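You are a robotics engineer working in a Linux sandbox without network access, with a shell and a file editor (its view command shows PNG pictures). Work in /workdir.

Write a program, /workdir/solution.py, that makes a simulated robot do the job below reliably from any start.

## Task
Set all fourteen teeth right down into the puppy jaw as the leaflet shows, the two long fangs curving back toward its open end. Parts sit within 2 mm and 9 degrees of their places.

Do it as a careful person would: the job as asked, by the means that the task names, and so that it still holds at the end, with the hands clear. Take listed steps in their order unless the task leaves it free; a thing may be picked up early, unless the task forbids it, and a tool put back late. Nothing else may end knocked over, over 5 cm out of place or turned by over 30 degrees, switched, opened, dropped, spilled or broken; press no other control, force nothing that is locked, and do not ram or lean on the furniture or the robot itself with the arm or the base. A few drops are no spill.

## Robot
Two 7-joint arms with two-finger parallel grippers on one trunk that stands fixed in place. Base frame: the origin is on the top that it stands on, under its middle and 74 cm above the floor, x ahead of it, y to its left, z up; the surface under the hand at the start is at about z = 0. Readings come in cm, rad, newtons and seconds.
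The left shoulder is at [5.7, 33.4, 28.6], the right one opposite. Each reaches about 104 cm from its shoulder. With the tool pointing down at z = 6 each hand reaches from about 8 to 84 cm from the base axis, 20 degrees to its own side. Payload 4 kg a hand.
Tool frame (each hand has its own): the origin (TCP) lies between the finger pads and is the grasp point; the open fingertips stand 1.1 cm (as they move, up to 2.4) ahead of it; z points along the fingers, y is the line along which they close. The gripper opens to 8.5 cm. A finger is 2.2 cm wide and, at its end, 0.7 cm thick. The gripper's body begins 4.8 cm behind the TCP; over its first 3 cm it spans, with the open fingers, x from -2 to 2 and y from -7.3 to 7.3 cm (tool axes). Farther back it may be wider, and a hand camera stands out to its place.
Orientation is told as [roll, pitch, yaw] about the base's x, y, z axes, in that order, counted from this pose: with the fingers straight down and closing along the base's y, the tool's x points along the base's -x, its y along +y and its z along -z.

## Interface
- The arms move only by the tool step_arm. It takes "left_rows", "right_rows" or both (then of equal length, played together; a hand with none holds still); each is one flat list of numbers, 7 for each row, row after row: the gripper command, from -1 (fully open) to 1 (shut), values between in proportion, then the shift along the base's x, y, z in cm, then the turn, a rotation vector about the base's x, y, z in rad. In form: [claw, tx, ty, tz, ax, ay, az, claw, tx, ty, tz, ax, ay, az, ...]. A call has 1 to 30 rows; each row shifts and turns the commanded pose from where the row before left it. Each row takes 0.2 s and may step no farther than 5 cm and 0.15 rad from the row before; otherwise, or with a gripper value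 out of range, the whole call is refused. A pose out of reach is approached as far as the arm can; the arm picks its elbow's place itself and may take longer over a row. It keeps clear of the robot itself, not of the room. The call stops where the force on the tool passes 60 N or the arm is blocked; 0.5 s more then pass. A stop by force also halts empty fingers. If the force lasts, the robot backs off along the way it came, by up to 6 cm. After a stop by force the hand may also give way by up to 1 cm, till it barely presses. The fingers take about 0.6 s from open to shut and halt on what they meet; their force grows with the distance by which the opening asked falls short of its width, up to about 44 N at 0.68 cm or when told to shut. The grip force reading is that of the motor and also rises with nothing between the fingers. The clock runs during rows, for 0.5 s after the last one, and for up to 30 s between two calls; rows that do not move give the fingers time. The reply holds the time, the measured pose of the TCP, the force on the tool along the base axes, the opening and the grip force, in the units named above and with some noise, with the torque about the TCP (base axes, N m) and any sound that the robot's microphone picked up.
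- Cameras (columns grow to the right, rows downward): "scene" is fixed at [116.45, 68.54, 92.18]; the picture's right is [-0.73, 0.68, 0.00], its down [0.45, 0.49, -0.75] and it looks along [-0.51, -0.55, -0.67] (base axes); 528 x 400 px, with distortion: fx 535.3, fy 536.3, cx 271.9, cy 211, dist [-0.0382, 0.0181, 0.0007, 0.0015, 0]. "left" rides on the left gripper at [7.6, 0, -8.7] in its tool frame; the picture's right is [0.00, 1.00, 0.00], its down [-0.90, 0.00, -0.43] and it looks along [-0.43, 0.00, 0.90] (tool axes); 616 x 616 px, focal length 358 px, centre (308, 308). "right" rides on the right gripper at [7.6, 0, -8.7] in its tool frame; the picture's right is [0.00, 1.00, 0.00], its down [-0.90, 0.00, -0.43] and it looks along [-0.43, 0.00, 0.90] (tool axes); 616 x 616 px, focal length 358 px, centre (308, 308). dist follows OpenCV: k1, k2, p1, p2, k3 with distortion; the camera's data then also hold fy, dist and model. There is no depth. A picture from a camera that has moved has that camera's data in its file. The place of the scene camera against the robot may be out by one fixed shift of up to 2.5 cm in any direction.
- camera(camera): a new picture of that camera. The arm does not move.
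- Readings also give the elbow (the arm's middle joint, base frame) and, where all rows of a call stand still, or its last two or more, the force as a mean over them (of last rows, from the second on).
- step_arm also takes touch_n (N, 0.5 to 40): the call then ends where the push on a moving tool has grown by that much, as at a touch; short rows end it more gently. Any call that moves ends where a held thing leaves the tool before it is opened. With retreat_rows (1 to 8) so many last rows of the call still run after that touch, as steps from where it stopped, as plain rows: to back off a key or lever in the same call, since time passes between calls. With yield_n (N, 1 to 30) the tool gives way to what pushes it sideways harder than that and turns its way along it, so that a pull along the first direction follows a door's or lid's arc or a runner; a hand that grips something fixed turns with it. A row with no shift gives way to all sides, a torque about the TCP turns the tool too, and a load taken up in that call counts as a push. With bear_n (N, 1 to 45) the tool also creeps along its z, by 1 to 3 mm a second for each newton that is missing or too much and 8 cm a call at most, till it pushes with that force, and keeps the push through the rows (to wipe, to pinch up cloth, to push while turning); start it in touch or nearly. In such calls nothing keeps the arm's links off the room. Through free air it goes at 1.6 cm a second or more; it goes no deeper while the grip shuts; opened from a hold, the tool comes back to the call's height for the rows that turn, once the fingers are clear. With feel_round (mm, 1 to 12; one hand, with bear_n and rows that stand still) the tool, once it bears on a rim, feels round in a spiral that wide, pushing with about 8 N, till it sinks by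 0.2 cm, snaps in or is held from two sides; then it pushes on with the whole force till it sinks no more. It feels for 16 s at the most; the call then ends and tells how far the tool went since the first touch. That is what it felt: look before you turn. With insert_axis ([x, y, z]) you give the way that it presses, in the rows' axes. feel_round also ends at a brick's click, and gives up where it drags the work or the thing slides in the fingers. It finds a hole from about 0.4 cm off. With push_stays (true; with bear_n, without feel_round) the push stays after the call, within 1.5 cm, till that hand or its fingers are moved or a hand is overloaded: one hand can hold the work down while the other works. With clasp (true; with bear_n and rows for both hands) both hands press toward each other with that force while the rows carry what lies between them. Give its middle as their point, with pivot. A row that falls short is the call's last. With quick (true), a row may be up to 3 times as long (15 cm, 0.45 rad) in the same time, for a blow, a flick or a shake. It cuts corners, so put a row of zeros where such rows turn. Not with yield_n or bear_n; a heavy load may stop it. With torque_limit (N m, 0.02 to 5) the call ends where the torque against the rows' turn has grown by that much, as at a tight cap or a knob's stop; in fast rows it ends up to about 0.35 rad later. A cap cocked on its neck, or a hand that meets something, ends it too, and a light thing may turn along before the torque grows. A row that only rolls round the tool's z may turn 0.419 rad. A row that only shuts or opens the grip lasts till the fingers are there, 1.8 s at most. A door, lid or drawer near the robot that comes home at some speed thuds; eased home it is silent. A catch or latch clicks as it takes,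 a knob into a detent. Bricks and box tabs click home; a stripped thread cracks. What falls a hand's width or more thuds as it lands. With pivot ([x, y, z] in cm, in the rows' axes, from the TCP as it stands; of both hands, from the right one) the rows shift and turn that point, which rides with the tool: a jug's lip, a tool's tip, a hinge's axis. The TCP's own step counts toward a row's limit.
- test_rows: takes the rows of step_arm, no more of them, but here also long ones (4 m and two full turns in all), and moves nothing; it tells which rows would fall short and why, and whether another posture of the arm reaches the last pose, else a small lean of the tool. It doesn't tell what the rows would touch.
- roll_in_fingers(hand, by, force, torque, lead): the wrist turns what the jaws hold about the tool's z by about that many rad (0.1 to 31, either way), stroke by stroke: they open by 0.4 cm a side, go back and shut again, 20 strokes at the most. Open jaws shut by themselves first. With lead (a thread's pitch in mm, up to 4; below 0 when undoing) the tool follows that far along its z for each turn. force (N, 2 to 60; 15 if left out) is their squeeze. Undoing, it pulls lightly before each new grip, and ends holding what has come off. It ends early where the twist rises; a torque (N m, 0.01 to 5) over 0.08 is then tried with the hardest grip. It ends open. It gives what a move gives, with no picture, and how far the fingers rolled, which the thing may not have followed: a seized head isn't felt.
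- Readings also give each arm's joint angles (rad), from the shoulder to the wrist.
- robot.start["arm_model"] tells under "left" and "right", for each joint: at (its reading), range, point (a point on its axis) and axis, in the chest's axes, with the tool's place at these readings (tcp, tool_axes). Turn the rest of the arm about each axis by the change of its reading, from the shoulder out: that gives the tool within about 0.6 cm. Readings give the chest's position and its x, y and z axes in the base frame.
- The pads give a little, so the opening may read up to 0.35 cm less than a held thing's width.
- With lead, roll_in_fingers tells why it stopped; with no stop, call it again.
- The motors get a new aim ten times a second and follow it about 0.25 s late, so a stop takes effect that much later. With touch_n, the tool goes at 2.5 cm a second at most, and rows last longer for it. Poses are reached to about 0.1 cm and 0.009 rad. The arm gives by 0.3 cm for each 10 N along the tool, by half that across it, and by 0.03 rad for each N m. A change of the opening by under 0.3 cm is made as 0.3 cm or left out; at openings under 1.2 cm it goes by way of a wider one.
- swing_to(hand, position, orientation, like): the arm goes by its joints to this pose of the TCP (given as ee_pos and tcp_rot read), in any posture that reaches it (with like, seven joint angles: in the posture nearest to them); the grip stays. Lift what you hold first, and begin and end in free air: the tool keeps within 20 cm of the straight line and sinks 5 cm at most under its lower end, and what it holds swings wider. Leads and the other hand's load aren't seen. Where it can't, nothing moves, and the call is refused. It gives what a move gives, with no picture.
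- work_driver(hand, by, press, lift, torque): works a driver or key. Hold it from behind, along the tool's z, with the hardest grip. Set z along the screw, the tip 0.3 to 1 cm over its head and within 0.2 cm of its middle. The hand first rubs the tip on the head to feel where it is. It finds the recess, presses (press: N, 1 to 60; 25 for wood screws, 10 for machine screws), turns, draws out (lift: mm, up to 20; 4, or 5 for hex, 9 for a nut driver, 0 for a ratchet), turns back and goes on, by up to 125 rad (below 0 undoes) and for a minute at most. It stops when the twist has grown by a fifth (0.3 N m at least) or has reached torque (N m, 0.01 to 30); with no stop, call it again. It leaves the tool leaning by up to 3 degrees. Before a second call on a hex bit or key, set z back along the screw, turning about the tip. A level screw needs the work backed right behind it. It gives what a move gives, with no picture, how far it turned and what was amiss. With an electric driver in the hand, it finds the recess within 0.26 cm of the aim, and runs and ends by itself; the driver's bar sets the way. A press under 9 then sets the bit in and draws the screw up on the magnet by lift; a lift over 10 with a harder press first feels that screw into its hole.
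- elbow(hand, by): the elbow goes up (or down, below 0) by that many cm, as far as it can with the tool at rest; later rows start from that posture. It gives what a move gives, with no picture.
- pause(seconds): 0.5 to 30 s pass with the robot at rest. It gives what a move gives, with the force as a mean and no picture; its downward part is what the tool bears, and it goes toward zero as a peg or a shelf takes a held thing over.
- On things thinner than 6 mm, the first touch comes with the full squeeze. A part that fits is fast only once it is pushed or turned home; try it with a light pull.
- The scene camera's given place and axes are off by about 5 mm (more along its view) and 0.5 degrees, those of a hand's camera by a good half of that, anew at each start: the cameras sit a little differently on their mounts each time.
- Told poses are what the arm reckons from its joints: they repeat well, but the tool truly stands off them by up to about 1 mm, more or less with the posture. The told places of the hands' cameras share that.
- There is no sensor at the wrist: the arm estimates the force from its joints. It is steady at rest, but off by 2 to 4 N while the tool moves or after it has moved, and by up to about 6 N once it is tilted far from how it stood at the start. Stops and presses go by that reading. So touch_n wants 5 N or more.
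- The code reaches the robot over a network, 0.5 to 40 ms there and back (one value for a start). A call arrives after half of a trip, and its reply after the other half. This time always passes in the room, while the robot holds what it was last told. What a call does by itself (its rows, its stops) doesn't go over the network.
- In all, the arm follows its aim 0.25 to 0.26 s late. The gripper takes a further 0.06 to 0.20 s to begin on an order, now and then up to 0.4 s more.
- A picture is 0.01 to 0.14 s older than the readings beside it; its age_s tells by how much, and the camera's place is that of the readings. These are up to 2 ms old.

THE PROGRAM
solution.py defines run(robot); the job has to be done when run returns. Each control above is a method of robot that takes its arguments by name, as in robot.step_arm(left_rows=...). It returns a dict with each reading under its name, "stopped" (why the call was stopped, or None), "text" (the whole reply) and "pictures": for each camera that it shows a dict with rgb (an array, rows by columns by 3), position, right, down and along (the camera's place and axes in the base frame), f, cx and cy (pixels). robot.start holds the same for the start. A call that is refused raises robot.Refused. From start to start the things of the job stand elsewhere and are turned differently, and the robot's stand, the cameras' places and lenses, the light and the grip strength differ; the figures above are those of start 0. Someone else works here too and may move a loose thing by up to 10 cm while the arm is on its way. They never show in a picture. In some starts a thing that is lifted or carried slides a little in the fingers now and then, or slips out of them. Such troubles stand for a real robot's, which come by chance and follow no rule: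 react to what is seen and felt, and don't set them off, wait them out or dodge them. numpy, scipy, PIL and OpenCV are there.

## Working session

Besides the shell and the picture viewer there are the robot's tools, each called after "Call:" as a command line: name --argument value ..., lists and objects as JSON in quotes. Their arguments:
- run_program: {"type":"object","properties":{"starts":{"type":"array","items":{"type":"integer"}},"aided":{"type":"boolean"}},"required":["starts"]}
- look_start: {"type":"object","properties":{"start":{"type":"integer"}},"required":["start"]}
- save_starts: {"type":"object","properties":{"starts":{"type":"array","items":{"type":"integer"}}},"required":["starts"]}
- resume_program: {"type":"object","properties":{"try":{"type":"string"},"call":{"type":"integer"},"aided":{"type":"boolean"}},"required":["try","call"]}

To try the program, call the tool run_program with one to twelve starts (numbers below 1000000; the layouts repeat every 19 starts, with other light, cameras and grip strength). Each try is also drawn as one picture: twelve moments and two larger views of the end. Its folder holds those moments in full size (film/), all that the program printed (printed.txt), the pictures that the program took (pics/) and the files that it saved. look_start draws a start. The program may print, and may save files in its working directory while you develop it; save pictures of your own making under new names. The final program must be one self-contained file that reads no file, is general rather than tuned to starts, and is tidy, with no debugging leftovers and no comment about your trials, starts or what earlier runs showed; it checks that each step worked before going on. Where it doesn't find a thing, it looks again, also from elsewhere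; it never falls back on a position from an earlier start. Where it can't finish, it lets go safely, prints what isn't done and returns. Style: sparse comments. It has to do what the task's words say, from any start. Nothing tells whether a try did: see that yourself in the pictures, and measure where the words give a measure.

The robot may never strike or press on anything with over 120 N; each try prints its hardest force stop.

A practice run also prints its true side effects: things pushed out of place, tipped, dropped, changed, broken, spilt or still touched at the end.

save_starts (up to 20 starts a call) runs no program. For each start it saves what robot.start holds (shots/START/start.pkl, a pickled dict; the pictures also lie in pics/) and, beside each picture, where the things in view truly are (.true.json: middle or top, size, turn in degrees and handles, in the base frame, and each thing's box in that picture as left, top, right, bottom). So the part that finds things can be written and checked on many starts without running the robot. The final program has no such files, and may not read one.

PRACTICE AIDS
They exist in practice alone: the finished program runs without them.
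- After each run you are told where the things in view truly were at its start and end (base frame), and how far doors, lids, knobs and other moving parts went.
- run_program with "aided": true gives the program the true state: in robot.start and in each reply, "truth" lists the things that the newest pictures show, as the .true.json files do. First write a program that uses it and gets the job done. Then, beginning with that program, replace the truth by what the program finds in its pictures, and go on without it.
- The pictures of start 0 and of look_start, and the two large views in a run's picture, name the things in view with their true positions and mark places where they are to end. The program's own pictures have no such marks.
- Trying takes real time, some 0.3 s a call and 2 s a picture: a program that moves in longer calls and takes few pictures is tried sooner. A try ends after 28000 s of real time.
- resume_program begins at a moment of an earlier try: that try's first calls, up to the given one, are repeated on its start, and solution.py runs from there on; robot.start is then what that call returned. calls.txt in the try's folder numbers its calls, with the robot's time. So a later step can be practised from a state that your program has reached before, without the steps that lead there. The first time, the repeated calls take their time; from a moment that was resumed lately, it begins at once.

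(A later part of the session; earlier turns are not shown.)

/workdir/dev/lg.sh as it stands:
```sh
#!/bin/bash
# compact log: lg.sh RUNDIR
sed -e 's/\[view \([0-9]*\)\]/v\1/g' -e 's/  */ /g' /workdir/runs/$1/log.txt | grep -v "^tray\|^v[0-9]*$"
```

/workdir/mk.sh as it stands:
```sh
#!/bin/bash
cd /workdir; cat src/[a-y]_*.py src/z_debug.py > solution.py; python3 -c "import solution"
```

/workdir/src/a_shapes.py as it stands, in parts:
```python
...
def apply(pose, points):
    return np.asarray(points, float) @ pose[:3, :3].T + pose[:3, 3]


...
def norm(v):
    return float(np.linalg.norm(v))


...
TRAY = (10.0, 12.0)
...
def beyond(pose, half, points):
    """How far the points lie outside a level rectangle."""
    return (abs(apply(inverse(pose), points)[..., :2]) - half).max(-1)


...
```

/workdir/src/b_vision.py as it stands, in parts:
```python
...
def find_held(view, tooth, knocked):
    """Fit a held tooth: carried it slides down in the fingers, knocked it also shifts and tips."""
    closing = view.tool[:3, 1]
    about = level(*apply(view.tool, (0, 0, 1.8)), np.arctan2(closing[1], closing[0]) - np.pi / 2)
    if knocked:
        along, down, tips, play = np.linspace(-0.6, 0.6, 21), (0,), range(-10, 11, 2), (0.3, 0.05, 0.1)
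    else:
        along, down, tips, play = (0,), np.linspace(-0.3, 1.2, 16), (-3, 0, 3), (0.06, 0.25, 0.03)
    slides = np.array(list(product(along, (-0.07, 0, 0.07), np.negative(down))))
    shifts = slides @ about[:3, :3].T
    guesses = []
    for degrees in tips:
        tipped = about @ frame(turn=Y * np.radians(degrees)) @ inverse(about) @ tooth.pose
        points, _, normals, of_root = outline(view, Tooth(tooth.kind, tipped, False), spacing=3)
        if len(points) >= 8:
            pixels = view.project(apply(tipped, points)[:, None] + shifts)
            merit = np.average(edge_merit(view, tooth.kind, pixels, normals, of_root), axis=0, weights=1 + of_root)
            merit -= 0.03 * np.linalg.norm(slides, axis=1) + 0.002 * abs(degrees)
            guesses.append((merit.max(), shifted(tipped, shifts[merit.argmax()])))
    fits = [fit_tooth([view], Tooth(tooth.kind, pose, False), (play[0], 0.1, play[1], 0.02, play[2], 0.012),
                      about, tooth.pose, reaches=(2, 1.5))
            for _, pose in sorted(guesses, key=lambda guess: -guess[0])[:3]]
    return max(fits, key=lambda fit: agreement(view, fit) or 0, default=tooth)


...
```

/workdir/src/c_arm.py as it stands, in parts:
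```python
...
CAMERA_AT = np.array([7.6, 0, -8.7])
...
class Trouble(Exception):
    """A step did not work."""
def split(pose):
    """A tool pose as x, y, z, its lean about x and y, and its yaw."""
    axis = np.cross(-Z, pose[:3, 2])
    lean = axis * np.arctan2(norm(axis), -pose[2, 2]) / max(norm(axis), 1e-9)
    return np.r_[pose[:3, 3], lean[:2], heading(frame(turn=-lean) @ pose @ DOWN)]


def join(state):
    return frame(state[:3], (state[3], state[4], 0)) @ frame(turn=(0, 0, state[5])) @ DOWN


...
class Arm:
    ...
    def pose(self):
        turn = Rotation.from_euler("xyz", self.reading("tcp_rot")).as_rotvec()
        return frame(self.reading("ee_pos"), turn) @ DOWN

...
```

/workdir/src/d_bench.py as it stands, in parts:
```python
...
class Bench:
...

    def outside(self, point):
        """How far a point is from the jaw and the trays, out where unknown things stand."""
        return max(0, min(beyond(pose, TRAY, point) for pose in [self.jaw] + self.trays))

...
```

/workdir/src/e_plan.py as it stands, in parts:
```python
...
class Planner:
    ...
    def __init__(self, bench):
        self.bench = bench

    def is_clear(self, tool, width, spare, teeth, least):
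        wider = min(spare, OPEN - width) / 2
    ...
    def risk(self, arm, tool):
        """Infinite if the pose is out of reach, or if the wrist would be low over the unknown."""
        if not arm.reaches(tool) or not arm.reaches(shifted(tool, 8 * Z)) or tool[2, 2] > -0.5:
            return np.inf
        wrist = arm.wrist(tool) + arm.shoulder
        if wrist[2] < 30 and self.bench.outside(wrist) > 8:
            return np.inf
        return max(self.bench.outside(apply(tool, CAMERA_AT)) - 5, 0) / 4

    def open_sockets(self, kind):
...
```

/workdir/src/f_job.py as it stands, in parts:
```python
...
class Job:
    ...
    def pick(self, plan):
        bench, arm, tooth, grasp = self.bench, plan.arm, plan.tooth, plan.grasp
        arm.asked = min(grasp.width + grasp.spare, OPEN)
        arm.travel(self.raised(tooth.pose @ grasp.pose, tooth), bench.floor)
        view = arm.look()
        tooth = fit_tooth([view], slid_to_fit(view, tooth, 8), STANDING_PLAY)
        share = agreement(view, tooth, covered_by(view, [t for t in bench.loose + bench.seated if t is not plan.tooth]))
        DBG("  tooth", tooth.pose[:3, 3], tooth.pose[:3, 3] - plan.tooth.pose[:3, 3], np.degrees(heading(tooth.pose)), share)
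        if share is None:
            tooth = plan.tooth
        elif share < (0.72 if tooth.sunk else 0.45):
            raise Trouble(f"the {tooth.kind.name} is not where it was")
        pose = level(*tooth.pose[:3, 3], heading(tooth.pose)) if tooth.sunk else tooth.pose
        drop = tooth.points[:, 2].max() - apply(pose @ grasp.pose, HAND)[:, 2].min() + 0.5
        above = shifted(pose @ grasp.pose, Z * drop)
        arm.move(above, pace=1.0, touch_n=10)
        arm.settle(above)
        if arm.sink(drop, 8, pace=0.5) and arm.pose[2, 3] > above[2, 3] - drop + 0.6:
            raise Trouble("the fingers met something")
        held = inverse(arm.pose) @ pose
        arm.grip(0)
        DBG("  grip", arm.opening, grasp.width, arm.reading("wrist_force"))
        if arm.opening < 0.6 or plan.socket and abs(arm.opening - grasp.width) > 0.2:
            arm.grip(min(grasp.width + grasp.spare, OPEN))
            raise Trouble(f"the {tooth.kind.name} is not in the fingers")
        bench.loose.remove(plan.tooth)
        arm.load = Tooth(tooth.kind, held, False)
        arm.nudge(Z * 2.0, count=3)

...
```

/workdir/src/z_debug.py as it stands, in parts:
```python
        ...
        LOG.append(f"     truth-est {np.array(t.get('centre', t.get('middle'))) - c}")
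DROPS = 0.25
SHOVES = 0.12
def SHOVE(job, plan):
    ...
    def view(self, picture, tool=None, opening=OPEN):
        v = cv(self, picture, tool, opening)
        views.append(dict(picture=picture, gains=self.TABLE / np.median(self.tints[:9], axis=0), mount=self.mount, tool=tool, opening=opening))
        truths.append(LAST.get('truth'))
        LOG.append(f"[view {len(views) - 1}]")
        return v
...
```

View /workdir/pics/f1.png

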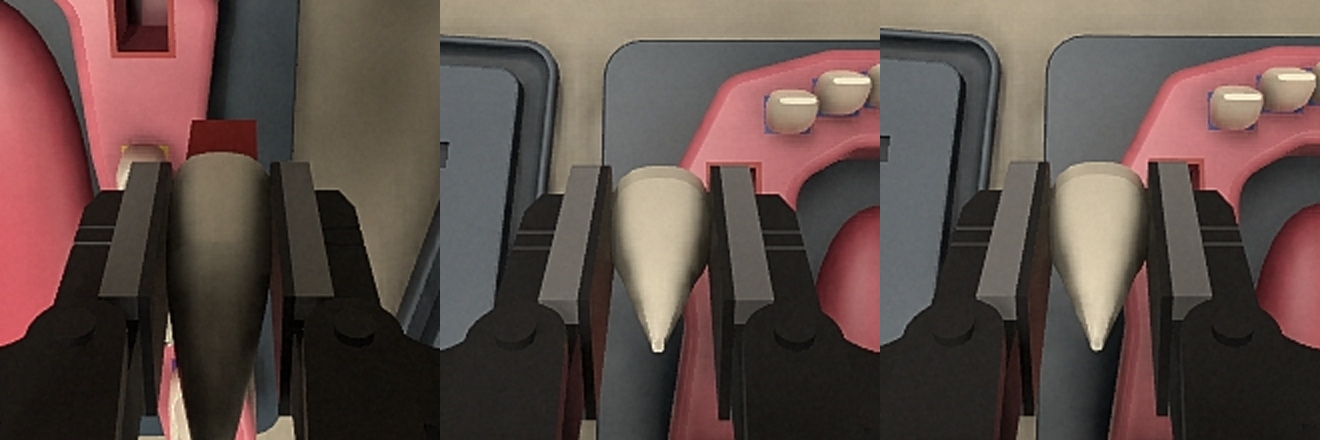

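```bash
cd /workdir && python3 - <<'E'
def sub(f, a, b):
    t=open(f).read()
    assert t.count(a)==1, (f,a,t.count(a))
    open(f,'w').write(t.replace(a,b))
f='src/b_vision.py'
sub(f,'''    if knocked:
        along, down, tips, play = np.linspace(-0.6, 0.6, 21), (0,), range(-10, 11, 2), (0.3, 0.05, 0.1)
    else:
''','''    sight = about[:3, 3] - view.eye
    if knocked:
        along, down, tips, play = np.linspace(-0.6, 0.6, 21), (0,), range(-10, 11, 2), (0.3, 0.05, 0.1)
    elif norm(sight[:2]) < 0.3 * norm(sight):   # from straight above a slide does not show
        along, down, tips, play = (0,), (0,), (0,), (0.06, 0.02, 0.01)
    else:
''')
f='src/e_plan.py'
sub(f,'''        return max(self.bench.outside(apply(tool, CAMERA_AT)) - 5, 0) / 4
''','''        met = any(norm(tool[:3] - pose[:3]) < 1.0 for pose in self.met_something)
        return max(self.bench.outside(apply(tool, WIDEST)) - 6, 0) / 1.5 + 6 * met
''')
sub(f,'''        self.bench = bench
''','''        self.bench = bench
        self.met_something = []   # tool poses
''')
sub(f,'''SPOTS =''','''WIDEST = np.array([(10.3, 0, -8), (0, 7.3, -5), (0, -7.3, -5)])
SPOTS =''')
sub('src/d_bench.py','''    def outside(self, point):
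        """How far a point is from the jaw and the trays, out where unknown things stand."""
        return max(0, min(beyond(pose, TRAY, point) for pose in [self.jaw] + self.trays))''','''    def outside(self, points):
        """How far the points get from the jaw and the trays, out where unknown things stand."""
        return max(0, np.min([beyond(pose, TRAY, points) for pose in [self.jaw] + self.trays], axis=0).max())''')
sub('src/f_job.py','''            raise Trouble("the fingers met something")''','''            self.planner.met_something.append(plan.take)
            raise Trouble("the fingers met something")''')
sub('src/z_debug.py','DROPS = 0.25\nSHOVES = 0.12','DROPS = 0\nSHOVES = 0')
E
./mk.sh; cat > dev/tab.py <<'E'
import re,sys,glob
for d in sys.argv[1:]:
  for d in sorted(glob.glob(f'/workdir/runs/{d}'),key=lambda d:int(d.split('start')[-1])):
    t=open(d+'/log.txt').read()
    so=[list(map(float,m)) for m in re.findall(r'socket \D+ \S+ (\d) (\d) (\S+) (\S+) (\S+)',t)][-14:]
    tr=[a-b for a,b in (map(float,m) for m in re.findall(r'tray .*\] \[(\S+), (\S+),',t))]
    print('==',d[14:],len(tr),'tray, margin',round(min(tr or [0]),2),t.count('seated'),'seated; final',len(so),so and (min(s[0] for s in so),min(s[2] for s in so),max(s[3] for s in so),min(s[4] for s in so)),re.findall('cpu.*',t),open(d+'/printed.txt').read()[-300:].strip())
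    blks=re.split(r'\n(?=(?:large|medium|small|incisor|fang)[a-z ]* (?:left|right))',t)
    for m in re.findall('TROUBLE.*|swung.*|!!.*',blks[0]): print('  first:',m)
    for blk in blks[1:]:
        f=lambda p:' '.join(re.sub(r'\s+',' ',m) for m in re.findall(p,blk))
        nums=lambda p:[float(x) for x in re.findall(r'-?\d+\.?\d*',f(p))]
        h=nums(r'held \S+ (\[.*?\] \[.*?\] \S+)'); i=nums(r' in (\[.*?\])'); se=nums(r'seated (\S+ \S+ \S+)')
        ok=len(h)==7 and max(map(abs,h[:3]))<0.25 and max(map(abs,h[3:6]))<3 and h[6]>0.55 and len(i)==3 and abs(i[2])<0.3 and len(se)==3 and abs(se[0])<0.2 and se[1]>0.7 and 'TROUBLE' not in blk and '!!' not in blk and 'swung' not in blk
        if not ok: print(' ',blk.split()[0][:3],f(r'view (\d+)')[:14],f(r'held (\S+ \[.*?\] \[.*?\] \S+)'),'T',f(r'truth-est (\[.*?\])'),'in',f(r' in (\[.*?\])'),'seat',f(r'seated (\S+ \S+ \S+)'),f('(!!.*)')[:200],f('(TROUBLE.*)'),f('(swung.*)'))
E
python3 dev/tab.py '016_*' | head -5
```

```text
== 016_start5 97 tray, margin 0.01 14 seated; final 14 (4.0, 0.7, 0.04, 0.84) ['cpu 65 s, 182 views'] 
  lar 14 15 16 17 18  T  in  seat   TROUBLE dropped for a test 
  lar 29 30 31 32 33  T  in  seat   TROUBLE the fingers met something 
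  lar 44 45 46 47  T  in  seat    
  lar 48 49 50 51 52 3.89 [ 0.04 -0.02 -0. ] [0.03 0.51 0.08] 0.91 3.89 [-0. -0. -0.01] [0.03 0.07 0.01] 0.92 T [0.05 0.03 0. ] [ 0.05 0.03 -0.01] in  seat    
```

Call:
run_program --starts '[13,14,15,16,17,18,25,29]' --aided true

```text
start 13: the program ran to its end; ended at 546 s after 375 calls; force stops 0; side effects: none; picture: runs/017_start13/film.png
truly, at the start (base frame, cm): puppy jaw middle [50.7, 5.2, 2.2], turned 104.0 degrees; incisor tooth middle [47.7, -26.8, 2.6], turned 95.0 degrees; incisor tooth middle [39.2, -15.4, 2.6], turned 95.0 degrees; incisor tooth middle [54.7, -20.2, 2.6], turned 95.0 degrees; canine tooth middle [39.5, -21.4, 4.1], turned 95.0 degrees; small cheek tooth middle [55.2, -26.1, 2.6], turned 95.0 degrees; medium cheek tooth middle [46.7, -14.8, 2.8], turned 95.0 degrees; large cheek tooth middle [47.2, -20.8, 2.9], turned 95.0 degrees; incisor tooth middle [56.5, 28.0, 2.6], turned 98.0 degrees; incisor tooth middle [48.2, 32.9, 2.6], turned 98.0 degrees; incisor tooth middle [39.9, 37.7, 2.6], turned 98.0 degrees; canine tooth middle [54.6, 39.9, 4.1], turned 98.0 degrees; small cheek tooth middle [41.6, 25.9, 2.6], turned 98.0 degrees; medium cheek tooth middle [55.6, 34.0, 2.8], turned 98.0 degrees; large cheek tooth middle [47.3, 38.8, 2.9], turned 98.0 degrees; puppy jaw parts tray middle [48.2, 32.9, 0.8], turned 98.0 degrees
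truly, at the end (base frame, cm): puppy jaw middle [50.7, 5.2, 2.2], turned 104.0 degrees; incisor tooth middle [60.5, 3.7, 4.7], turned 104.0 degrees; incisor tooth middle [59.6, 9.9, 4.7], turned 104.0 degrees; incisor tooth middle [60.7, 5.3, 4.7], turned 105.0 degrees; canine tooth middle [58.4, 1.4, 5.8], turned 104.0 degrees; small cheek tooth middle [54.0, 0.4, 4.7], turned 104.0 degrees; medium cheek tooth middle [50.3, -1.2, 4.9], turned 105.0 degrees; large cheek tooth middle [45.8, -3.1, 5.0], turned 105.0 degrees; incisor tooth middle [58.6, 11.3, 4.7], turned 104.0 degrees; incisor tooth middle [60.1, 8.4, 4.7], turned 105.0 degrees; incisor tooth middle [60.6, 6.9, 4.7], turned 104.0 degrees; canine tooth middle [55.6, 12.3, 5.8], turned 104.0 degrees; small cheek tooth middle [51.3, 11.0, 4.7], turned 104.0 degrees; medium cheek tooth middle [47.3, 10.6, 4.9], turned 104.0 degrees; large cheek tooth middle [42.4, 10.1, 5.0], turned 105.0 degrees; teal t-shirt middle [46.6, -54.6, 4.6], its own corners (two of the hem, then the upper outer ends) [[50.9, -44.8, 0.2], [49.0, -48.0, 0.1], [42.6, -45.0, 3.0], [44.1, -45.0, 0.4]], the middle of its top edge [44.5, -60.5, 7.9], 13% lying open

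start 14: the program ran to its end; ended at 579 s after 382 calls; force stops 0; side effects: none; picture: runs/017_start14/film.png
truly, at the start (base frame, cm): puppy jaw middle [46.9, 6.5, 2.2], turned 100.0 degrees; incisor tooth middle [49.6, -25.7, 2.6], turned 97.0 degrees; incisor tooth middle [40.8, -14.6, 2.6], turned 97.0 degrees; incisor tooth middle [56.4, -18.8, 2.6], turned 97.0 degrees; canine tooth middle [41.3, -20.6, 4.1], turned 97.0 degrees; small cheek tooth middle [57.1, -24.8, 2.6], turned 97.0 degrees; medium cheek tooth middle [48.3, -13.7, 2.8], turned 97.0 degrees; large cheek tooth middle [48.9, -19.7, 2.9], turned 97.0 degrees; incisor tooth middle [51.1, 25.6, 2.6], turned 81.0 degrees; incisor tooth middle [44.7, 32.7, 2.6], turned 81.0 degrees; incisor tooth middle [38.3, 39.9, 2.6], turned 81.0 degrees; canine tooth middle [52.9, 37.4, 4.1], turned 81.0 degrees; small cheek tooth middle [36.3, 28.0, 2.6], turned 81.0 degrees; medium cheek tooth middle [52.1, 31.5, 2.8], turned 81.0 degrees; large cheek tooth middle [45.7, 38.6, 2.9], turned 81.0 degrees; puppy jaw parts tray middle [48.9, -19.7, 0.8], turned 97.0 degrees
truly, at the end (base frame, cm): puppy jaw middle [46.9, 6.5, 2.2], turned 100.0 degrees; incisor tooth middle [55.2, 12.0, 4.7], turned 100.0 degrees; incisor tooth middle [56.5, 4.3, 4.7], turned 101.0 degrees; incisor tooth middle [56.8, 6.0, 4.7], turned 101.0 degrees; canine tooth middle [54.3, 2.1, 5.8], turned 100.0 degrees; small cheek tooth middle [49.9, 1.4, 4.7], turned 101.0 degrees; medium cheek tooth middle [46.0, 0.2, 4.9], turned 100.0 degrees; large cheek tooth middle [41.3, -1.4, 5.0], turned 101.0 degrees; incisor tooth middle [56.8, 7.5, 4.7], turned 100.0 degrees; incisor tooth middle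 [56.5, 9.0, 4.7], turned 101.0 degrees; incisor tooth middle [56.0, 10.5, 4.7], turned 101.0 degrees; canine tooth middle [52.2, 13.1, 5.8], turned 101.0 degrees; small cheek tooth middle [47.9, 12.3, 4.7], turned 100.0 degrees; medium cheek tooth middle [43.9, 12.1, 4.9], turned 100.0 degrees; large cheek tooth middle [38.9, 11.9, 5.0], turned 101.0 degrees; teal t-shirt middle [46.6, -54.6, 4.6], its own corners (two of the hem, then the upper outer ends) [[50.9, -44.8, 0.2], [49.0, -48.0, 0.1], [42.6, -45.0, 3.0], [44.1, -45.0, 0.4]], the middle of its top edge [44.5, -60.5, 7.9], 13% lying open

start 15: the program ran to its end; ended at 535 s after 370 calls; force stops 0; side effects: none; picture: runs/017_start15/film.png
truly, at the start (base frame, cm): puppy jaw middle [47.9, -4.3, 2.2], turned 92.0 degrees; incisor tooth middle [44.6, -34.9, 2.6], turned 84.0 degrees; incisor tooth middle [38.4, -22.2, 2.6], turned 84.0 degrees; incisor tooth middle [52.7, -29.8, 2.6], turned 84.0 degrees; canine tooth middle [37.6, -28.1, 4.1], turned 84.0 degrees; small cheek tooth middle [52.0, -35.7, 2.6], turned 84.0 degrees; medium cheek tooth middle [45.9, -23.0, 2.8], turned 84.0 degrees; large cheek tooth middle [45.2, -29.0, 2.9], turned 84.0 degrees; incisor tooth middle [54.9, 14.2, 2.6], turned 77.0 degrees; incisor tooth middle [48.9, 21.6, 2.6], turned 77.0 degrees; incisor tooth middle [42.9, 29.1, 2.6], turned 77.0 degrees; canine tooth middle [57.4, 25.9, 4.1], turned 77.0 degrees; small cheek tooth middle [40.3, 17.4, 2.6], turned 77.0 degrees; medium cheek tooth middle [56.2, 20.0, 2.8], turned 77.0 degrees; large cheek tooth middle [50.2, 27.5, 2.9], turned 77.0 degrees; puppy jaw parts tray middle [48.9, 21.6, 0.8], turned 77.0 degrees
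truly, at the end (base frame, cm): puppy jaw middle [47.9, -4.3, 2.2], turned 92.0 degrees; incisor tooth middle [57.9, -4.6, 4.7], turned 92.0 degrees; incisor tooth middle [57.2, -7.8, 4.7], turned 93.0 degrees; incisor tooth middle [57.7, -6.2, 4.7], turned 92.0 degrees; canine tooth middle [54.6, -9.6, 5.8], turned 92.0 degrees; small cheek tooth middle [50.2, -9.7, 4.7], turned 93.0 degrees; medium cheek tooth middle [46.2, -10.5, 4.9], turned 93.0 degrees; large cheek tooth middle [41.4, -11.4, 5.0], turned 92.0 degrees; incisor tooth middle [57.8, -3.1, 4.7], turned 92.0 degrees; incisor tooth middle [57.5, -1.5, 4.7], turned 92.0 degrees; incisor tooth middle [56.9, 0.0, 4.7], turned 92.0 degrees; canine tooth middle [54.2, 1.6, 5.8], turned 92.0 degrees; small cheek tooth middle [49.7, 1.2, 4.7], turned 92.0 degrees; medium cheek tooth middle [45.7, 1.7, 4.9], turned 92.0 degrees; large cheek tooth middle [40.8, 2.2, 5.0], turned 92.0 degrees; teal t-shirt middle [46.6, -64.6, 4.6], its own corners (two of the hem, then the upper outer ends) [[50.9, -54.8, 0.2], [49.0, -58.0, 0.1], [42.6, -55.0, 3.0], [44.1, -55.0, 0.4]], the middle of its top edge [44.5, -70.5, 7.9], 13% lying open

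start 16: the program ran to its end; ended at 916 s after 578 calls; force stops 0; side effects: none; picture: runs/017_start16/film.png
truly, at the start (base frame, cm): puppy jaw middle [46.0, -3.7, 2.2], turned 100.0 degrees; incisor tooth middle [47.9, -33.7, 2.6], turned 89.0 degrees; incisor tooth middle [40.7, -21.6, 2.6], turned 89.0 degrees; incisor tooth middle [55.6, -27.9, 2.6], turned 89.0 degrees; canine tooth middle [40.4, -27.6, 4.1], turned 89.0 degrees; small cheek tooth middle [55.4, -33.9, 2.6], turned 89.0 degrees; medium cheek tooth middle [48.2, -21.7, 2.8], turned 89.0 degrees; large cheek tooth middle [48.1, -27.7, 2.9], turned 89.0 degrees; incisor tooth middle [55.7, 14.0, 2.6], turned 89.0 degrees; incisor tooth middle [48.3, 20.1, 2.6], turned 89.0 degrees; incisor tooth middle [40.8, 26.2, 2.6], turned 89.0 degrees; canine tooth middle [55.7, 26.0, 4.1], turned 89.0 degrees; small cheek tooth middle [40.7, 14.2, 2.6], turned 89.0 degrees; medium cheek tooth middle [55.8, 20.0, 2.8], turned 89.0 degrees; large cheek tooth middle [48.3, 26.1, 2.9], turned 89.0 degrees; puppy jaw parts tray middle [48.3, 20.1, 0.8], turned 89.0 degrees
truly, at the end (base frame, cm): puppy jaw middle [46.0, -3.7, 2.2], turned 100.0 degrees; incisor tooth middle [55.9, -2.7, 4.7], turned 100.0 degrees; incisor tooth middle [55.7, -6.0, 4.7], turned 100.0 degrees; incisor tooth middle [55.9, -4.3, 4.7], turned 100.0 degrees; canine tooth middle [53.3, -8.1, 5.8], turned 99.0 degrees; small cheek tooth middle [49.0, -8.7, 4.7], turned 100.0 degrees; medium cheek tooth middle [45.1, -10.0, 4.9], turned 100.0 degrees; large cheek tooth middle [40.4, -11.6, 5.0], turned 100.0 degrees; incisor tooth middle [55.7, -1.2, 4.7], turned 99.0 degrees; incisor tooth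 middle [55.1, 0.2, 4.7], turned 99.0 degrees; incisor tooth middle [54.3, 1.7, 4.7], turned 99.0 degrees; canine tooth middle [51.5, 2.9, 5.8], turned 100.0 degrees; small cheek tooth middle [47.1, 2.1, 4.7], turned 100.0 degrees; medium cheek tooth middle [43.1, 2.0, 4.9], turned 100.0 degrees; large cheek tooth middle [38.1, 1.8, 5.0], turned 99.0 degrees; teal t-shirt middle [46.6, -64.6, 4.6], its own corners (two of the hem, then the upper outer ends) [[50.9, -54.8, 0.2], [49.0, -58.0, 0.1], [42.6, -55.0, 3.0], [44.1, -55.0, 0.4]], the middle of its top edge [44.5, -70.5, 7.9], 13% lying open

start 17: the program ran to its end; ended at 557 s after 375 calls; force stops 0; side effects: none; picture: runs/017_start17/film.png
truly, at the start (base frame, cm): puppy jaw middle [45.3, -3.9, 2.2], turned 73.0 degrees; incisor tooth middle [48.4, -37.1, 2.6], turned 85.0 degrees; incisor tooth middle [42.0, -24.4, 2.6], turned 85.0 degrees; incisor tooth middle [56.4, -31.8, 2.6], turned 85.0 degrees; canine tooth middle [41.3, -30.4, 4.1], turned 85.0 degrees; small cheek tooth middle [55.8, -37.7, 2.6], turned 85.0 degrees; medium cheek tooth middle [49.4, -25.1, 2.8], turned 85.0 degrees; large cheek tooth middle [48.9, -31.1, 2.9], turned 85.0 degrees; incisor tooth middle [57.8, 18.4, 2.6], turned 95.0 degrees; incisor tooth middle [49.9, 23.8, 2.6], turned 95.0 degrees; incisor tooth middle [41.9, 29.2, 2.6], turned 95.0 degrees; canine tooth middle [56.7, 30.4, 4.1], turned 95.0 degrees; small cheek tooth middle [42.9, 17.2, 2.6], turned 95.0 degrees; medium cheek tooth middle [57.3, 24.4, 2.8], turned 95.0 degrees; large cheek tooth middle [49.4, 29.8, 2.9], turned 95.0 degrees; puppy jaw parts tray middle [48.9, -31.1, 0.8], turned 85.0 degrees
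truly, at the end (base frame, cm): puppy jaw middle [45.3, -4.0, 2.2], turned 73.0 degrees; incisor tooth middle [54.5, -7.6, 4.7], turned 73.0 degrees; incisor tooth middle [52.9, -10.4, 4.7], turned 73.0 degrees; incisor tooth middle [53.8, -9.1, 4.7], turned 73.0 degrees; canine tooth middle [49.8, -11.2, 5.8], turned 73.0 degrees; small cheek tooth middle [45.6, -9.8, 4.7], turned 73.0 degrees; medium cheek tooth middle [41.6, -9.2, 4.9], turned 73.0 degrees; large cheek tooth middle [36.7, -8.4, 5.0], turned 72.0 degrees; incisor tooth middle [55.0, -6.2, 4.7], turned 73.0 degrees; incisor tooth middle [55.2, -4.6, 4.7], turned 73.0 degrees; incisor tooth middle [55.2, -3.0, 4.7], turned 72.0 degrees; canine tooth middle [53.1, -0.5, 5.8], turned 72.0 degrees; small cheek tooth middle [48.8, 0.7, 4.7], turned 72.0 degrees; medium cheek tooth middle [45.2, 2.4, 4.9], turned 73.0 degrees; large cheek tooth middle [40.8, 4.6, 5.0], turned 73.0 degrees; teal t-shirt middle [46.6, -64.6, 4.6], its own corners (two of the hem, then the upper outer ends) [[50.9, -54.8, 0.2], [49.0, -58.0, 0.1], [42.6, -55.0, 3.0], [44.1, -55.0, 0.4]], the middle of its top edge [44.5, -70.5, 7.9], 13% lying open

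start 18: the program ran to its end; ended at 532 s after 367 calls; force stops 0; side effects: none; picture: runs/017_start18/film.png
truly, at the start (base frame, cm): puppy jaw middle [45.3, 6.7, 2.2], turned 81.0 degrees; incisor tooth middle [44.9, -25.6, 2.6], turned 89.0 degrees; incisor tooth middle [37.6, -13.4, 2.6], turned 89.0 degrees; incisor tooth middle [52.5, -19.7, 2.6], turned 89.0 degrees; canine tooth middle [37.3, -19.4, 4.1], turned 89.0 degrees; small cheek tooth middle [52.4, -25.7, 2.6], turned 89.0 degrees; medium cheek tooth middle [45.1, -13.6, 2.8], turned 89.0 degrees; large cheek tooth middle [45.0, -19.6, 2.9], turned 89.0 degrees; incisor tooth middle [54.5, 30.4, 2.6], turned 93.0 degrees; incisor tooth middle [46.7, 36.0, 2.6], turned 93.0 degrees; incisor tooth middle [38.9, 41.6, 2.6], turned 93.0 degrees; canine tooth middle [53.7, 42.4, 4.1], turned 93.0 degrees; small cheek tooth middle [39.6, 29.6, 2.6], turned 93.0 degrees; medium cheek tooth middle [54.2, 36.4, 2.8], turned 93.0 degrees; large cheek tooth middle [46.4, 42.0, 2.9], turned 93.0 degrees; puppy jaw leaflet middle [18.0, -0.3, 13.3], turned 90.0 degrees
truly, at the end (base frame, cm): puppy jaw middle [45.3, 6.7, 2.2], turned 81.0 degrees; incisor tooth middle [55.0, 4.4, 4.7], turned 81.0 degrees; incisor tooth middle [53.7, 1.5, 4.7], turned 81.0 degrees; incisor tooth middle [54.5, 2.9, 4.7], turned 81.0 degrees; canine tooth middle [50.8, 0.1, 5.8], turned 81.0 degrees; small cheek tooth middle [46.4, 1.0, 4.7], turned 81.0 degrees; medium cheek tooth middle [42.4, 1.0, 4.9], turned 81.0 degrees; large cheek tooth middle [37.4, 1.0, 5.0], turned 81.0 degrees; incisor tooth middle [55.2, 5.9, 4.7], turned 81.0 degrees; incisor tooth middle [55.2, 7.5,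 4.7], turned 81.0 degrees; incisor tooth middle [54.9, 9.1, 4.7], turned 81.0 degrees; canine tooth middle [52.5, 11.2, 5.8], turned 81.0 degrees; small cheek tooth middle [48.1, 11.8, 4.7], turned 81.0 degrees; medium cheek tooth middle [44.2, 13.1, 4.9], turned 81.0 degrees; large cheek tooth middle [39.5, 14.5, 5.0], turned 80.0 degrees; teal t-shirt middle [46.6, -54.6, 4.6], its own corners (two of the hem, then the upper outer ends) [[50.9, -44.8, 0.2], [49.0, -48.0, 0.1], [42.6, -45.0, 3.0], [44.1, -45.0, 0.4]], the middle of its top edge [44.5, -60.5, 7.9], 13% lying open

start 25: the program ran to its end; ended at 917 s after 657 calls; force stops 0; side effects: none; picture: runs/017_start25/film.png
truly, at the start (base frame, cm): puppy jaw middle [38.8, 4.2, 2.2], turned -24.0 degrees; incisor tooth middle [62.3, -18.4, 2.6], turned 140.0 degrees; incisor tooth middle [48.2, -16.4, 2.6], turned 140.0 degrees; incisor tooth middle [62.5, -8.8, 2.6], turned 140.0 degrees; canine tooth middle [52.7, -20.4, 4.1], turned 140.0 degrees; small cheek tooth middle [67.1, -12.6, 2.6], turned 140.0 degrees; medium cheek tooth middle [53.1, -10.7, 2.8], turned 140.0 degrees; large cheek tooth middle [57.7, -14.5, 2.9], turned 140.0 degrees; incisor tooth middle [30.3, 23.9, 2.6], turned 135.0 degrees; incisor tooth middle [20.8, 22.8, 2.6], turned 135.0 degrees; incisor tooth middle [11.2, 21.6, 2.6], turned 135.0 degrees; canine tooth middle [21.7, 32.2, 4.1], turned 135.0 degrees; small cheek tooth middle [19.8, 13.2, 2.6], turned 135.0 degrees; medium cheek tooth middle [26.1, 28.1, 2.8], turned 135.0 degrees; large cheek tooth middle [16.5, 27.0, 2.9], turned 135.0 degrees; puppy jaw leaflet middle [25.6, -23.8, 13.3], turned 138.0 degrees
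truly, at the end (base frame, cm): puppy jaw middle [38.8, 4.2, 2.2], turned -24.0 degrees; incisor tooth middle [35.5, -5.1, 4.7], turned 156.0 degrees; incisor tooth middle [38.7, -5.6, 4.7], turned 157.0 degrees; incisor tooth middle [37.0, -5.6, 4.7], turned 156.0 degrees; canine tooth middle [41.3, -3.9, 5.8], turned -24.0 degrees; small cheek tooth middle [43.0, 0.2, 4.7], turned 156.0 degrees; medium cheek tooth middle [45.1, 3.6, 4.9], turned 156.0 degrees; large cheek tooth middle [47.8, 7.8, 5.0], turned 157.0 degrees; incisor tooth middle [32.7, -3.7, 4.7], turned 156.0 degrees; incisor tooth middle [34.1, -4.5, 4.7], turned 156.0 degrees; incisor tooth middle [31.6, -2.6, 4.7], turned 157.0 degrees; canine tooth middle [31.1, 0.6, 5.8], turned -24.0 degrees; small cheek tooth middle [32.9, 4.6, 4.7], turned 156.0 degrees; medium cheek tooth middle [34.0, 8.5, 4.9], turned 157.0 degrees; large cheek tooth middle [35.3, 13.3, 5.0], turned 156.0 degrees
Gave up: no fang within reach.
Not done: the fang at (-5.6, -6.7) cm of the jaw.

start 29: the program ran to its end; ended at 549 s after 378 calls; force stops 0; side effects: none; picture: runs/017_start29/film.png
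truly, at the start (base frame, cm): puppy jaw middle [53.4, -5.7, 2.2], turned 99.0 degrees; incisor tooth middle [51.0, -36.5, 2.6], turned 93.0 degrees; incisor tooth middle [42.9, -25.0, 2.6], turned 93.0 degrees; incisor tooth middle [58.2, -30.1, 2.6], turned 93.0 degrees; canine tooth middle [43.0, -31.0, 4.1], turned 93.0 degrees; small cheek tooth middle [58.5, -36.1, 2.6], turned 93.0 degrees; medium cheek tooth middle [50.4, -24.6, 2.8], turned 93.0 degrees; large cheek tooth middle [50.7, -30.5, 2.9], turned 93.0 degrees; incisor tooth middle [55.9, 17.4, 2.6], turned 91.0 degrees; incisor tooth middle [48.2, 23.2, 2.6], turned 91.0 degrees; incisor tooth middle [40.6, 29.0, 2.6], turned 91.0 degrees; canine tooth middle [55.4, 29.4, 4.1], turned 91.0 degrees; small cheek tooth middle [40.9, 17.0, 2.6], turned 91.0 degrees; medium cheek tooth middle [55.7, 23.4, 2.8], turned 91.0 degrees; large cheek tooth middle [48.1, 29.2, 2.9], turned 91.0 degrees; puppy jaw parts tray middle [50.7, -30.5, 0.8], turned 93.0 degrees
truly, at the end (base frame, cm): puppy jaw middle [53.4, -5.7, 2.2], turned 99.0 degrees; incisor tooth middle [63.4, -4.9, 4.7], turned 99.0 degrees; incisor tooth middle [63.0, -8.1, 4.7], turned 99.0 degrees; incisor tooth middle [63.3, -6.5, 4.7], turned 99.0 degrees; canine tooth middle [60.7, -10.2, 5.8], turned 99.0 degrees; small cheek tooth middle [56.3, -10.8, 4.7], turned 99.0 degrees; medium cheek tooth middle [52.4, -12.0, 4.9], turned 99.0 degrees; large cheek tooth middle [47.7, -13.5, 5.0], turned 99.0 degrees; incisor tooth middle [63.1, -3.4, 4.7], turned 99.0 degrees; incisor tooth middle [62.7, -1.9, 4.7], turned 99.0 degrees; incisor tooth middle [61.9, -0.5, 4.7], turned 99.0 degrees; canine tooth middle [59.0, 0.8, 5.8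], turned 99.0 degrees; small cheek tooth middle [54.6, 0.1, 4.7], turned 99.0 degrees; medium cheek tooth middle [50.5, 0.0, 4.9], turned 99.0 degrees; large cheek tooth middle [45.6, -0.1, 5.0], turned 99.0 degrees; teal t-shirt middle [46.6, -64.6, 4.6], its own corners (two of the hem, then the upper outer ends) [[50.9, -54.8, 0.2], [49.0, -58.0, 0.1], [42.6, -55.0, 3.0], [44.1, -55.0, 0.4]], the middle of its top edge [44.5, -70.5, 7.9], 13% lying open
```

```bash
cd /workdir; python3 dev/tab.py '017_*' | cut -c1-330
```

```text
== 017_start13 14 tray, margin 0.14 14 seated; final 14 (3.0, 0.77, 0.1, 0.91) ['cpu 22 s, 63 views'] 
  lar 18 19 20 1.20 [-0. 0.08 0.92] [-1.99 -1.64 0.09] 0.72 T [-0.03 0.03 -0.13] in [0.02 0. 0.09] seat 0.01 0.94 1.00   
  med 21 22 23 1.48 [-0.07 0.01 0.3 ] [-0.03 -0.51 0.25] 0.81 T [0.07 0.06 0.15] in [-0.02 -0.02 -0.25] seat -0.02 0.91 1.00   
  inc 33 34 35 1.20 [-0.12 0. 0.1 ] [ 0.03 -1.06 -0.03] 0.78 T [-0.02 0.03 0.1 ] in [-0.01 0.04 0.63] seat 0.05 0.88 0.99   
  fan 54 55 56 57 58 1.84 [-0.23 -0.11 0.19] [ 0.18 -0.11 -0.01] 0.78 1.84 [-0.03 -0.03 0.04] [ 0.16 0.43 -0.19] 0.86 T [-0. -0.04 0.13] [-0.01 -0. 0.25] in [-0.08 -0.04 -0.2 ] seat 0.01 0.92 0.94   
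== 017_start14 14 tray, margin 0.13 14 seated; final 14 (4.0, 0.81, 0.08, 0.85) ['cpu 22 s, 65 views'] 
  fan 51 52 53 54 55 1.85 [-0.03 -0.04 0.04] [-0.75 -0.01 -0.07] 0.84 1.85 [ 0.01 -0.02 0.01] [-0.07 0.13 0.07] 0.82 T [ 0.21 -0.08 0.11] [ 0.17 -0.13 0.05] in [ 0.01 -0.01 -0.06] seat -0.01 0.94 1.00   
  fan 56 57 58 59 60 1.85 [-0.09 -0.02 0.16] [-0.03 0.17 0.01] 0.89 1.85 [-0.01 0.08 0.04] [-0.12 0.36 0.07] 0.83 T [ 0.03 -0. 0.2 ] [ 0.09 -0.02 0.26] in [-0.06 0.01 0.74] seat 0.05 0.93 0.97   
== 017_start15 14 tray, margin 0.13 14 seated; final 14 (3.0, 0.81, 0.02, 0.97) ['cpu 22 s, 61 views'] 
  med 24 25 26 1.48 [-0.11 0.04 0.29] [-0.23 -0.68 0.09] 0.73 T [ 0.15 -0.04 0.26] in [-0.04 0. -0.24] seat 0.00 0.88 1.00   
== 017_start16 17 tray, margin 0.05 14 seated; final 14 (3.0, 0.73, 0.04, 0.88) ['cpu 99 s, 126 views'] 
  fan 51 52 53 54 55 1.89 [ 0.07 -0. -0.23] [ 0.52 -0.02 -0.13] 0.48 1.89 [-0.18 -0.05 0.33] [ 2. -0.19 -0.11] 0.73 1.89 [-0. -0.02 0.05] [0.13 0.34 0.04] 0.75 T [-0.13 -0.15 -0.15] [-0.11 0. 0.12] [ 0.01 -0.02 0.17] in  seat   TROUBLE the fingers have no room at the socket 
== 017_start17 14 tray, margin 0.12 14 seated; final 14 (3.0, 0.73, 0.04, 0.9) ['cpu 22 s, 63 views'] 
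  fan 54 55 56 57 58 1.84 [-0.12 0.05 0.14] [0.02 0.34 0.04] 0.86 1.84 [-0.04 0.05 0.09] [-0.25 0.36 0.05] 0.88 T [0.1 0.02 0.12] [0.11 0.05 0.21] in [-0.06 0.02 -0.2 ] seat -0.05 0.90 1.00   
== 017_start18 14 tray, margin 0.16 14 seated; final 14 (4.0, 0.82, 0.04, 0.85) ['cpu 21 s, 61 views'] 
== 017_start25 16 tray, margin 0.02 13 seated; final 14 (4.0, 0.72, 0.07, 0.44) ['cpu 60 s, 140 views'] Gave up: no fang within reach.
Not done: the fang at (-5.6, -6.7) cm of the jaw.
  lar 15 16 17 1.68 [-0.13 0.06 -0.02] [-0.3 -0.57 0.33] 0.79 T [-0.15 -0.02 -0.1 ] in [0.05 0.06 0.43] seat -0.00 0.91 1.00   
  inc 36 37 38 1.20 [-0.03 -0.01 0.16] [-0.9 -0.38 -0.03] 0.84 T [-0.11 0. 0.18] in [-0.07 -0.01 0.54] seat 0.05 0.91 0.99   
  inc 45 46 47 48 49 1.20 [-0.05 0.02 0.18] [ 2.25 -0.45 -0.45] 0.79 T [-0.23 0.04 0.27] in [ 0.05 -0.03 -0.21] seat -0.08 0.69 1.00   
  inc 53 54 55 56 57 1.20 [-0.05 -0.06 0.23] [-0.16 -0.67 -0.04] 0.85 T [-0.05 -0.12 0.24] in [-0.04 -0.01 -0.22] seat    
  fan 61 62 63 64 65 1.85 [-0.04 0.09 0.26] [ 0.22 -0.65 -0.11] 0.81 1.85 [ 0.02 -0.01 0.01] [-0.11 0.9 0.04] 0.84 1.85 [-0.01 -0.01 0.03] [-0.03 0.02 -0.03] 0.84 1.85 [-0.03 -0. 0. ] [ 0.08 -0.01 0.05] 0.84 1.85 [ 0.05 0.01 -0.02] [ 0.07 0.13 -0.01] 0.85 1.85 [-0.03 -0.01 0. ] [-0.02 -0.08 0.03] 0.85 1.85 [-0.02 0.01 -0.01] [ 0
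  fan 76 77 78 79 80 1.85 [0.06 0.12 0.24] [-0.05 -0.17 -0.06] 0.78 1.85 [-0. 0.01 0.03] [0.06 0.41 0.11] 0.83 1.85 [ 0.03 0.01 -0. ] [ 0.05 -0.33 0.06] 0.79 1.85 [-0.05 -0.01 -0.01] [-0.12 -0.36 0.16] 0.79 1.85 [-0.01 0.01 -0.01] [ 0.05 -0.07 -0.3 ] 0.76 T [-0.03 0.22 0.37] [-0.1 0.25 0.34] [-0.06 0.15 0.33] [-0.07 0.11 0.36] [
  fan 112 113 114 11 1.85 [-0.18 0.05 0.56] [-0.15 -1.52 -0.45] 0.74 1.85 [-0. 0.01 0.04] [ 0.18 0.31 -0.25] 0.72 T [-0.02 0.13 0.33] [-0. 0.23 0.38] in [ 0.04 -0.01 1.75] [-0.02 -0.07 -0.27] seat -0.08 0.95 0.30  TROUBLE no fang within reach TROUBLE no fang within reach 
== 017_start29 14 tray, margin 0.17 14 seated; final 14 (3.0, 0.8, 0.07, 0.97) ['cpu 22 s, 62 views'] 
  inc 33 34 35 36 1.19 [-0.09 -0.02 0.09] [-1.36 -0.9 -0.03] 0.81 1.19 [-0.01 -0.01 0.02] [ 0.18 -1.09 -0.15] 0.76 T [0.09 0.03 0.21] [0.1 0.05 0.14] in [ 0.03 -0.05 0.88] [-0.02 -0.05 -0.11] seat 0.04 0.91 1.00   
```

```bash
cd /workdir && dev/lg.sh 017_start25 | awk '/^fang/{p=1} p' | grep -v " socket [lmsi]" | sed -e 's/truth-est/T/' | cut -c1-140 | head -90; echo; dev/lg.sh 017_start16 | awk '/^fang/{p=1} p' | sed -e 's/truth-est/T/'| cut -c1-140 | head -14
```

```text
fang right 5.60 [ 52.83 -20.49 5.45 0.09 -0.08 0.87] [41.53 -3.73 7.19 -0.11 0.05 -1.98] 451.20
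v61 tooth [ 53.09 -20.29 0.65] [ 0.06 -0.02 -0.01] 140.08 1.00
 grip 1.85 1.83 [0.5 0.6 2.7]
v62 held 1.85 [-0.04 0.09 0.26] [ 0.22 -0.65 -0.11] 0.81
 T [0.04 0.29 0.36] jaw 7 of 2 + 9 [38.93 4.31 4.38] -23.46
 in [0.02 0.04 1.69] [ 0.5 -0.4 4.7] 1.85
v63 held 1.85 [ 0.02 -0.01 0.01] [-0.11 0.9 0.04] 0.84
 T [0.05 0.34 0.4 ] jaw 7 of 2 + 9 [38.93 4.29 4.36] -23.50
 in [0.02 0. 1.69] [-1.3 1.2 5.9] 1.85
v64 held 1.85 [-0.01 -0.01 0.03] [-0.03 0.02 -0.03] 0.84
 T [-0. 0.34 0.37] jaw 6 of 2 + 9 [38.91 4.3 4.37] -23.52
v65 jaw 4 of 0 + 8 [38.96 4.35 4.44] -23.55
v66 jaw 7 of 1 + 8 [38.88 4.35 4.38] -23.34
v67 held 1.85 [-0.03 -0. 0. ] [ 0.08 -0.01 0.05] 0.84
 T [0.05 0.37 0.36] jaw 6 of 2 + 9 [38.88 4.27 4.35] -23.44
v68 jaw 4 of 0 + 8 [38.91 4.37 4.44] -23.47
v69 jaw 7 of 1 + 8 [38.92 4.35 4.38] -23.36
v70 held 1.85 [ 0.05 0.01 -0.02] [ 0.07 0.13 -0.01] 0.85
 T [0.01 0.33 0.35] jaw 7 of 2 + 9 [38.91 4.31 4.37] -23.45
 in [0.07 0.13 1.7 ] [0. 1.6 4.5] 1.85
v71 held 1.85 [-0.03 -0.01 0. ] [-0.02 -0.08 0.03] 0.85
 T [0.02 0.39 0.38] jaw 5 of 2 + 9 [38.93 4.28 4.38] -23.50
v72 jaw 4 of 0 + 8 [39. 4.32 4.47] -23.47
v73 jaw 7 of 1 + 8 [38.93 4.35 4.4 ] -23.35
v74 held 1.85 [-0.02 0.01 -0.01] [ 0.04 0. -0.08] 0.85
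 T [0.06 0.39 0.39] jaw 7 of 2 + 9 [38.9 4.28 4.37] -23.39
 in [-0.07 -0.19 -0.28] [ 0.6 -1.6 3.2] 1.85
v75 jaw 10 of 1 + 11 [38.87 4.31 4.31] -23.48
 seated -0.13 0.90 0.13
right hand would fall short: row 6, 7, 8, 9, 10, 15 (row 6: the arm would meet the other arm; short by 1.7 cm and 0.122 rad; another posture
right hand would fall short: row 6, 7, 8, 9, 15 (row 6: the arm would meet the other arm; short by 1.7 cm and 0.122 rad; another posture of 
fang right -5.60 [22.11 32.54 5.52 -0.07 0.08 0.78] [30.95 0.13 7.09 0.11 -0.05 -1.98] 550.40
v76 tooth [22.03 32.43 0.72] [ 0.1 0.03 -0. ] 135.18 1.00
 grip 1.85 1.83 [-0.1 0.3 1. ]
v77 held 1.85 [0.06 0.12 0.24] [-0.05 -0.17 -0.06] 0.78
 T [-0.03 0.22 0.37] jaw 6 of 1 + 13 [38.93 4.37 4.31] -23.30
v78 jaw 6 of 0 + 9 [38.92 4.31 4.45] -23.46
v79 held 1.85 [-0. 0.01 0.03] [0.06 0.41 0.11] 0.83
 T [-0.1 0.25 0.34] jaw 7 of 1 + 13 [38.96 4.38 4.38] -23.47
v80 jaw 7 of 0 + 9 [39.02 4.45 4.49] -23.53
v81 held 1.85 [ 0.03 0.01 -0. ] [ 0.05 -0.33 0.06] 0.79
 T [-0.06 0.15 0.33] jaw 7 of 1 + 13 [38.97 4.43 4.42] -23.45
v82 jaw 7 of 0 + 9 [38.94 4.35 4.42] -23.43
TROUBLE the jaw could not be measured
v83 held 1.85 [-0.05 -0.01 -0.01] [-0.12 -0.36 0.16] 0.79
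 T [-0.07 0.11 0.36]
v84 held 1.85 [-0.01 0.01 -0.01] [ 0.05 -0.07 -0.3 ] 0.76
 T [-0.07 0.11 0.35] down [ 0.04 -0.03 -1.21] [-0.1 1.2 5.9]
v87 fallen fang [28.09 21.35 4.95] [-0. -0.01 1. ] 2.37 0.90
v89 jaw 10 of 1 + 12 [38.8 4.31 4.43] -23.91
v97 jaw 6 of 1 + 13 [38.9 4.35 4.35] -23.43
 jaw 4 of 1 + 10 [38.88 4.34 4.33] -23.28
 jaw 9 of 1 + 13 [38.92 4.28 4.33] -23.48
 jaw 8 of 1 + 9 [38.86 4.31 4.41] -23.44
 socket fang -5.60 2 0 0.37 0.35 0.00
 socket fang 5.60 2 0 0.81 -0.11 0.63
v98 suspect fang [54.83 18.55 0.6 ]
v101 fallen fang [55.53 19.65 4.28] [ 0.19 -0.06 0.98] -6.46 0.04
 suspect fang [24.88 48.23 0.6 ]
v104 fallen fang [26.72 47.12 4.66] [-0.55 0.36 0.75] -5.47 0.08
 suspect fang [36.95 37.06 0.6 ]
v107 fallen fang [37.79 37.72 3.93] [0.24 0.01 0.97] -6.80 0.10
v108 suspect fang [28.42 21.15 2.2 ]
v111 fallen fang [27.92 21.34 4.97] [-0. -0.01 1. ] 2.34 0.93
 suspect fang [67.33 12.59 0.6 ]
fang right -5.60 [27.93 21.36 6.24 -0.01 0. -1.83] [31.06 0.39 7.08 0. 0. -1.98] 756.10
v112 tooth [28.09 21.31 1.54] [ 0.18 0. -0. ] -14.82 1.00
 grip 1.85 1.83 [0.2 0.6 0.4]
v113 held 1.85 [-0.18 0.05 0.56] [-0.15 -1.52 -0.45] 0.74
 T [-0.02 0.13 0.33] jaw 7 of 1 + 11 [38.9 4.37 4.34] -23.31
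 in [ 0.04 -0.01 1.75] [-0.6 1.3 4.9] 1.85
v114 held 1.85 [-0. 0.01 0.04] [ 0.18 0.31 -0.25] 0.72
 T [-0. 0.23 0.38] jaw 9 of 1 + 11 [38.91 4.36 4.33] -23.20
 in [-0.02 -0.07 -0.27] [-1.3 -3.9 5. ] 1.85
v115 jaw 8 of 0 + 12 [38.94 4.35 4.3 ] -23.33
 seated -0.08 0.95 0.30
v119 jaw 12 of 0 + 14 [38.97 4.33 4.41] -23.37
 jaw 10 of 0 + 11 [38.92 4.33 4.37] -23.43
 jaw 13 of 0 + 14 [38.94 4.34 4.34] -23.38
 jaw 6 of 0 + 10 [38.86 4.37 4.37] -23.43
 socket fang -5.60 4 0 0.85 -0.05 0.38
 socket fang 5.60 4 0 0.91 -0.06 0.61
TROUBLE no fang within reach
v121 jaw 12 of 1 + 13 [38.81 4.31 4.41] -23.86
right hand would fall short: row 6, 7, 8, 9 (row 6: the arm would meet the other arm; short by 1.2 cm and 0.279 rad; no clear posture reache
v129 jaw 9 of 1 + 13 [38.82 4.31 4.35] -23.56
 jaw 2 of 1 + 13 [38.8 4.26 4.52] -23.07
 jaw 11 of 1 + 13 [38.89 4.32 4.31] -23.30
 jaw 10 of 1 + 10 [38.95 4.33 4.36] -23.18
 socket fang -5.60 3 0 0.78 -0.05 0.60

fang left 5.60 [55.77 26.06 5.36 -0. -0.01 3.14] [51.58 2.96 7.03 0. -0. -2.97] 461.50
v51 tooth [55.86 26.03 0.67] [ 0.02 -0.02 0.01] 89.76 1.00
 grip 1.89 1.83 [-0.6 0.9 -1.6]
v52 held 1.89 [ 0.07 -0. -0.23] [ 0.52 -0.02 -0.13] 0.48
 T [-0.13 -0.15 -0.15] jaw 11 of 2 + 10 [45.96 -3.7 4.38] 99.92
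TROUBLE the fingers have no room at the socket
v53 held 1.89 [-0.18 -0.05 0.33] [ 2. -0.19 -0.11] 0.73
 T [-0.11 0. 0.12]
v54 held 1.89 [-0. -0.02 0.05] [0.13 0.34 0.04] 0.75
 T [ 0.01 -0.02 0.17] down [ 0.04 0.06 -1.14] [-0.7 0.7 1.9]
v57 fallen fang [52.22 13.97 4.97] [-0. -0.01 1. ] 2.86 0.94
v59 jaw 10 of 2 + 9 [45.87 -3.65 4.39] 99.75
v67 jaw 13 of 2 + 12 [45.93 -3.67 4.38] 99.93
 jaw 11 of 2 + 9 [45.92 -3.69 4.38] 99.87
```

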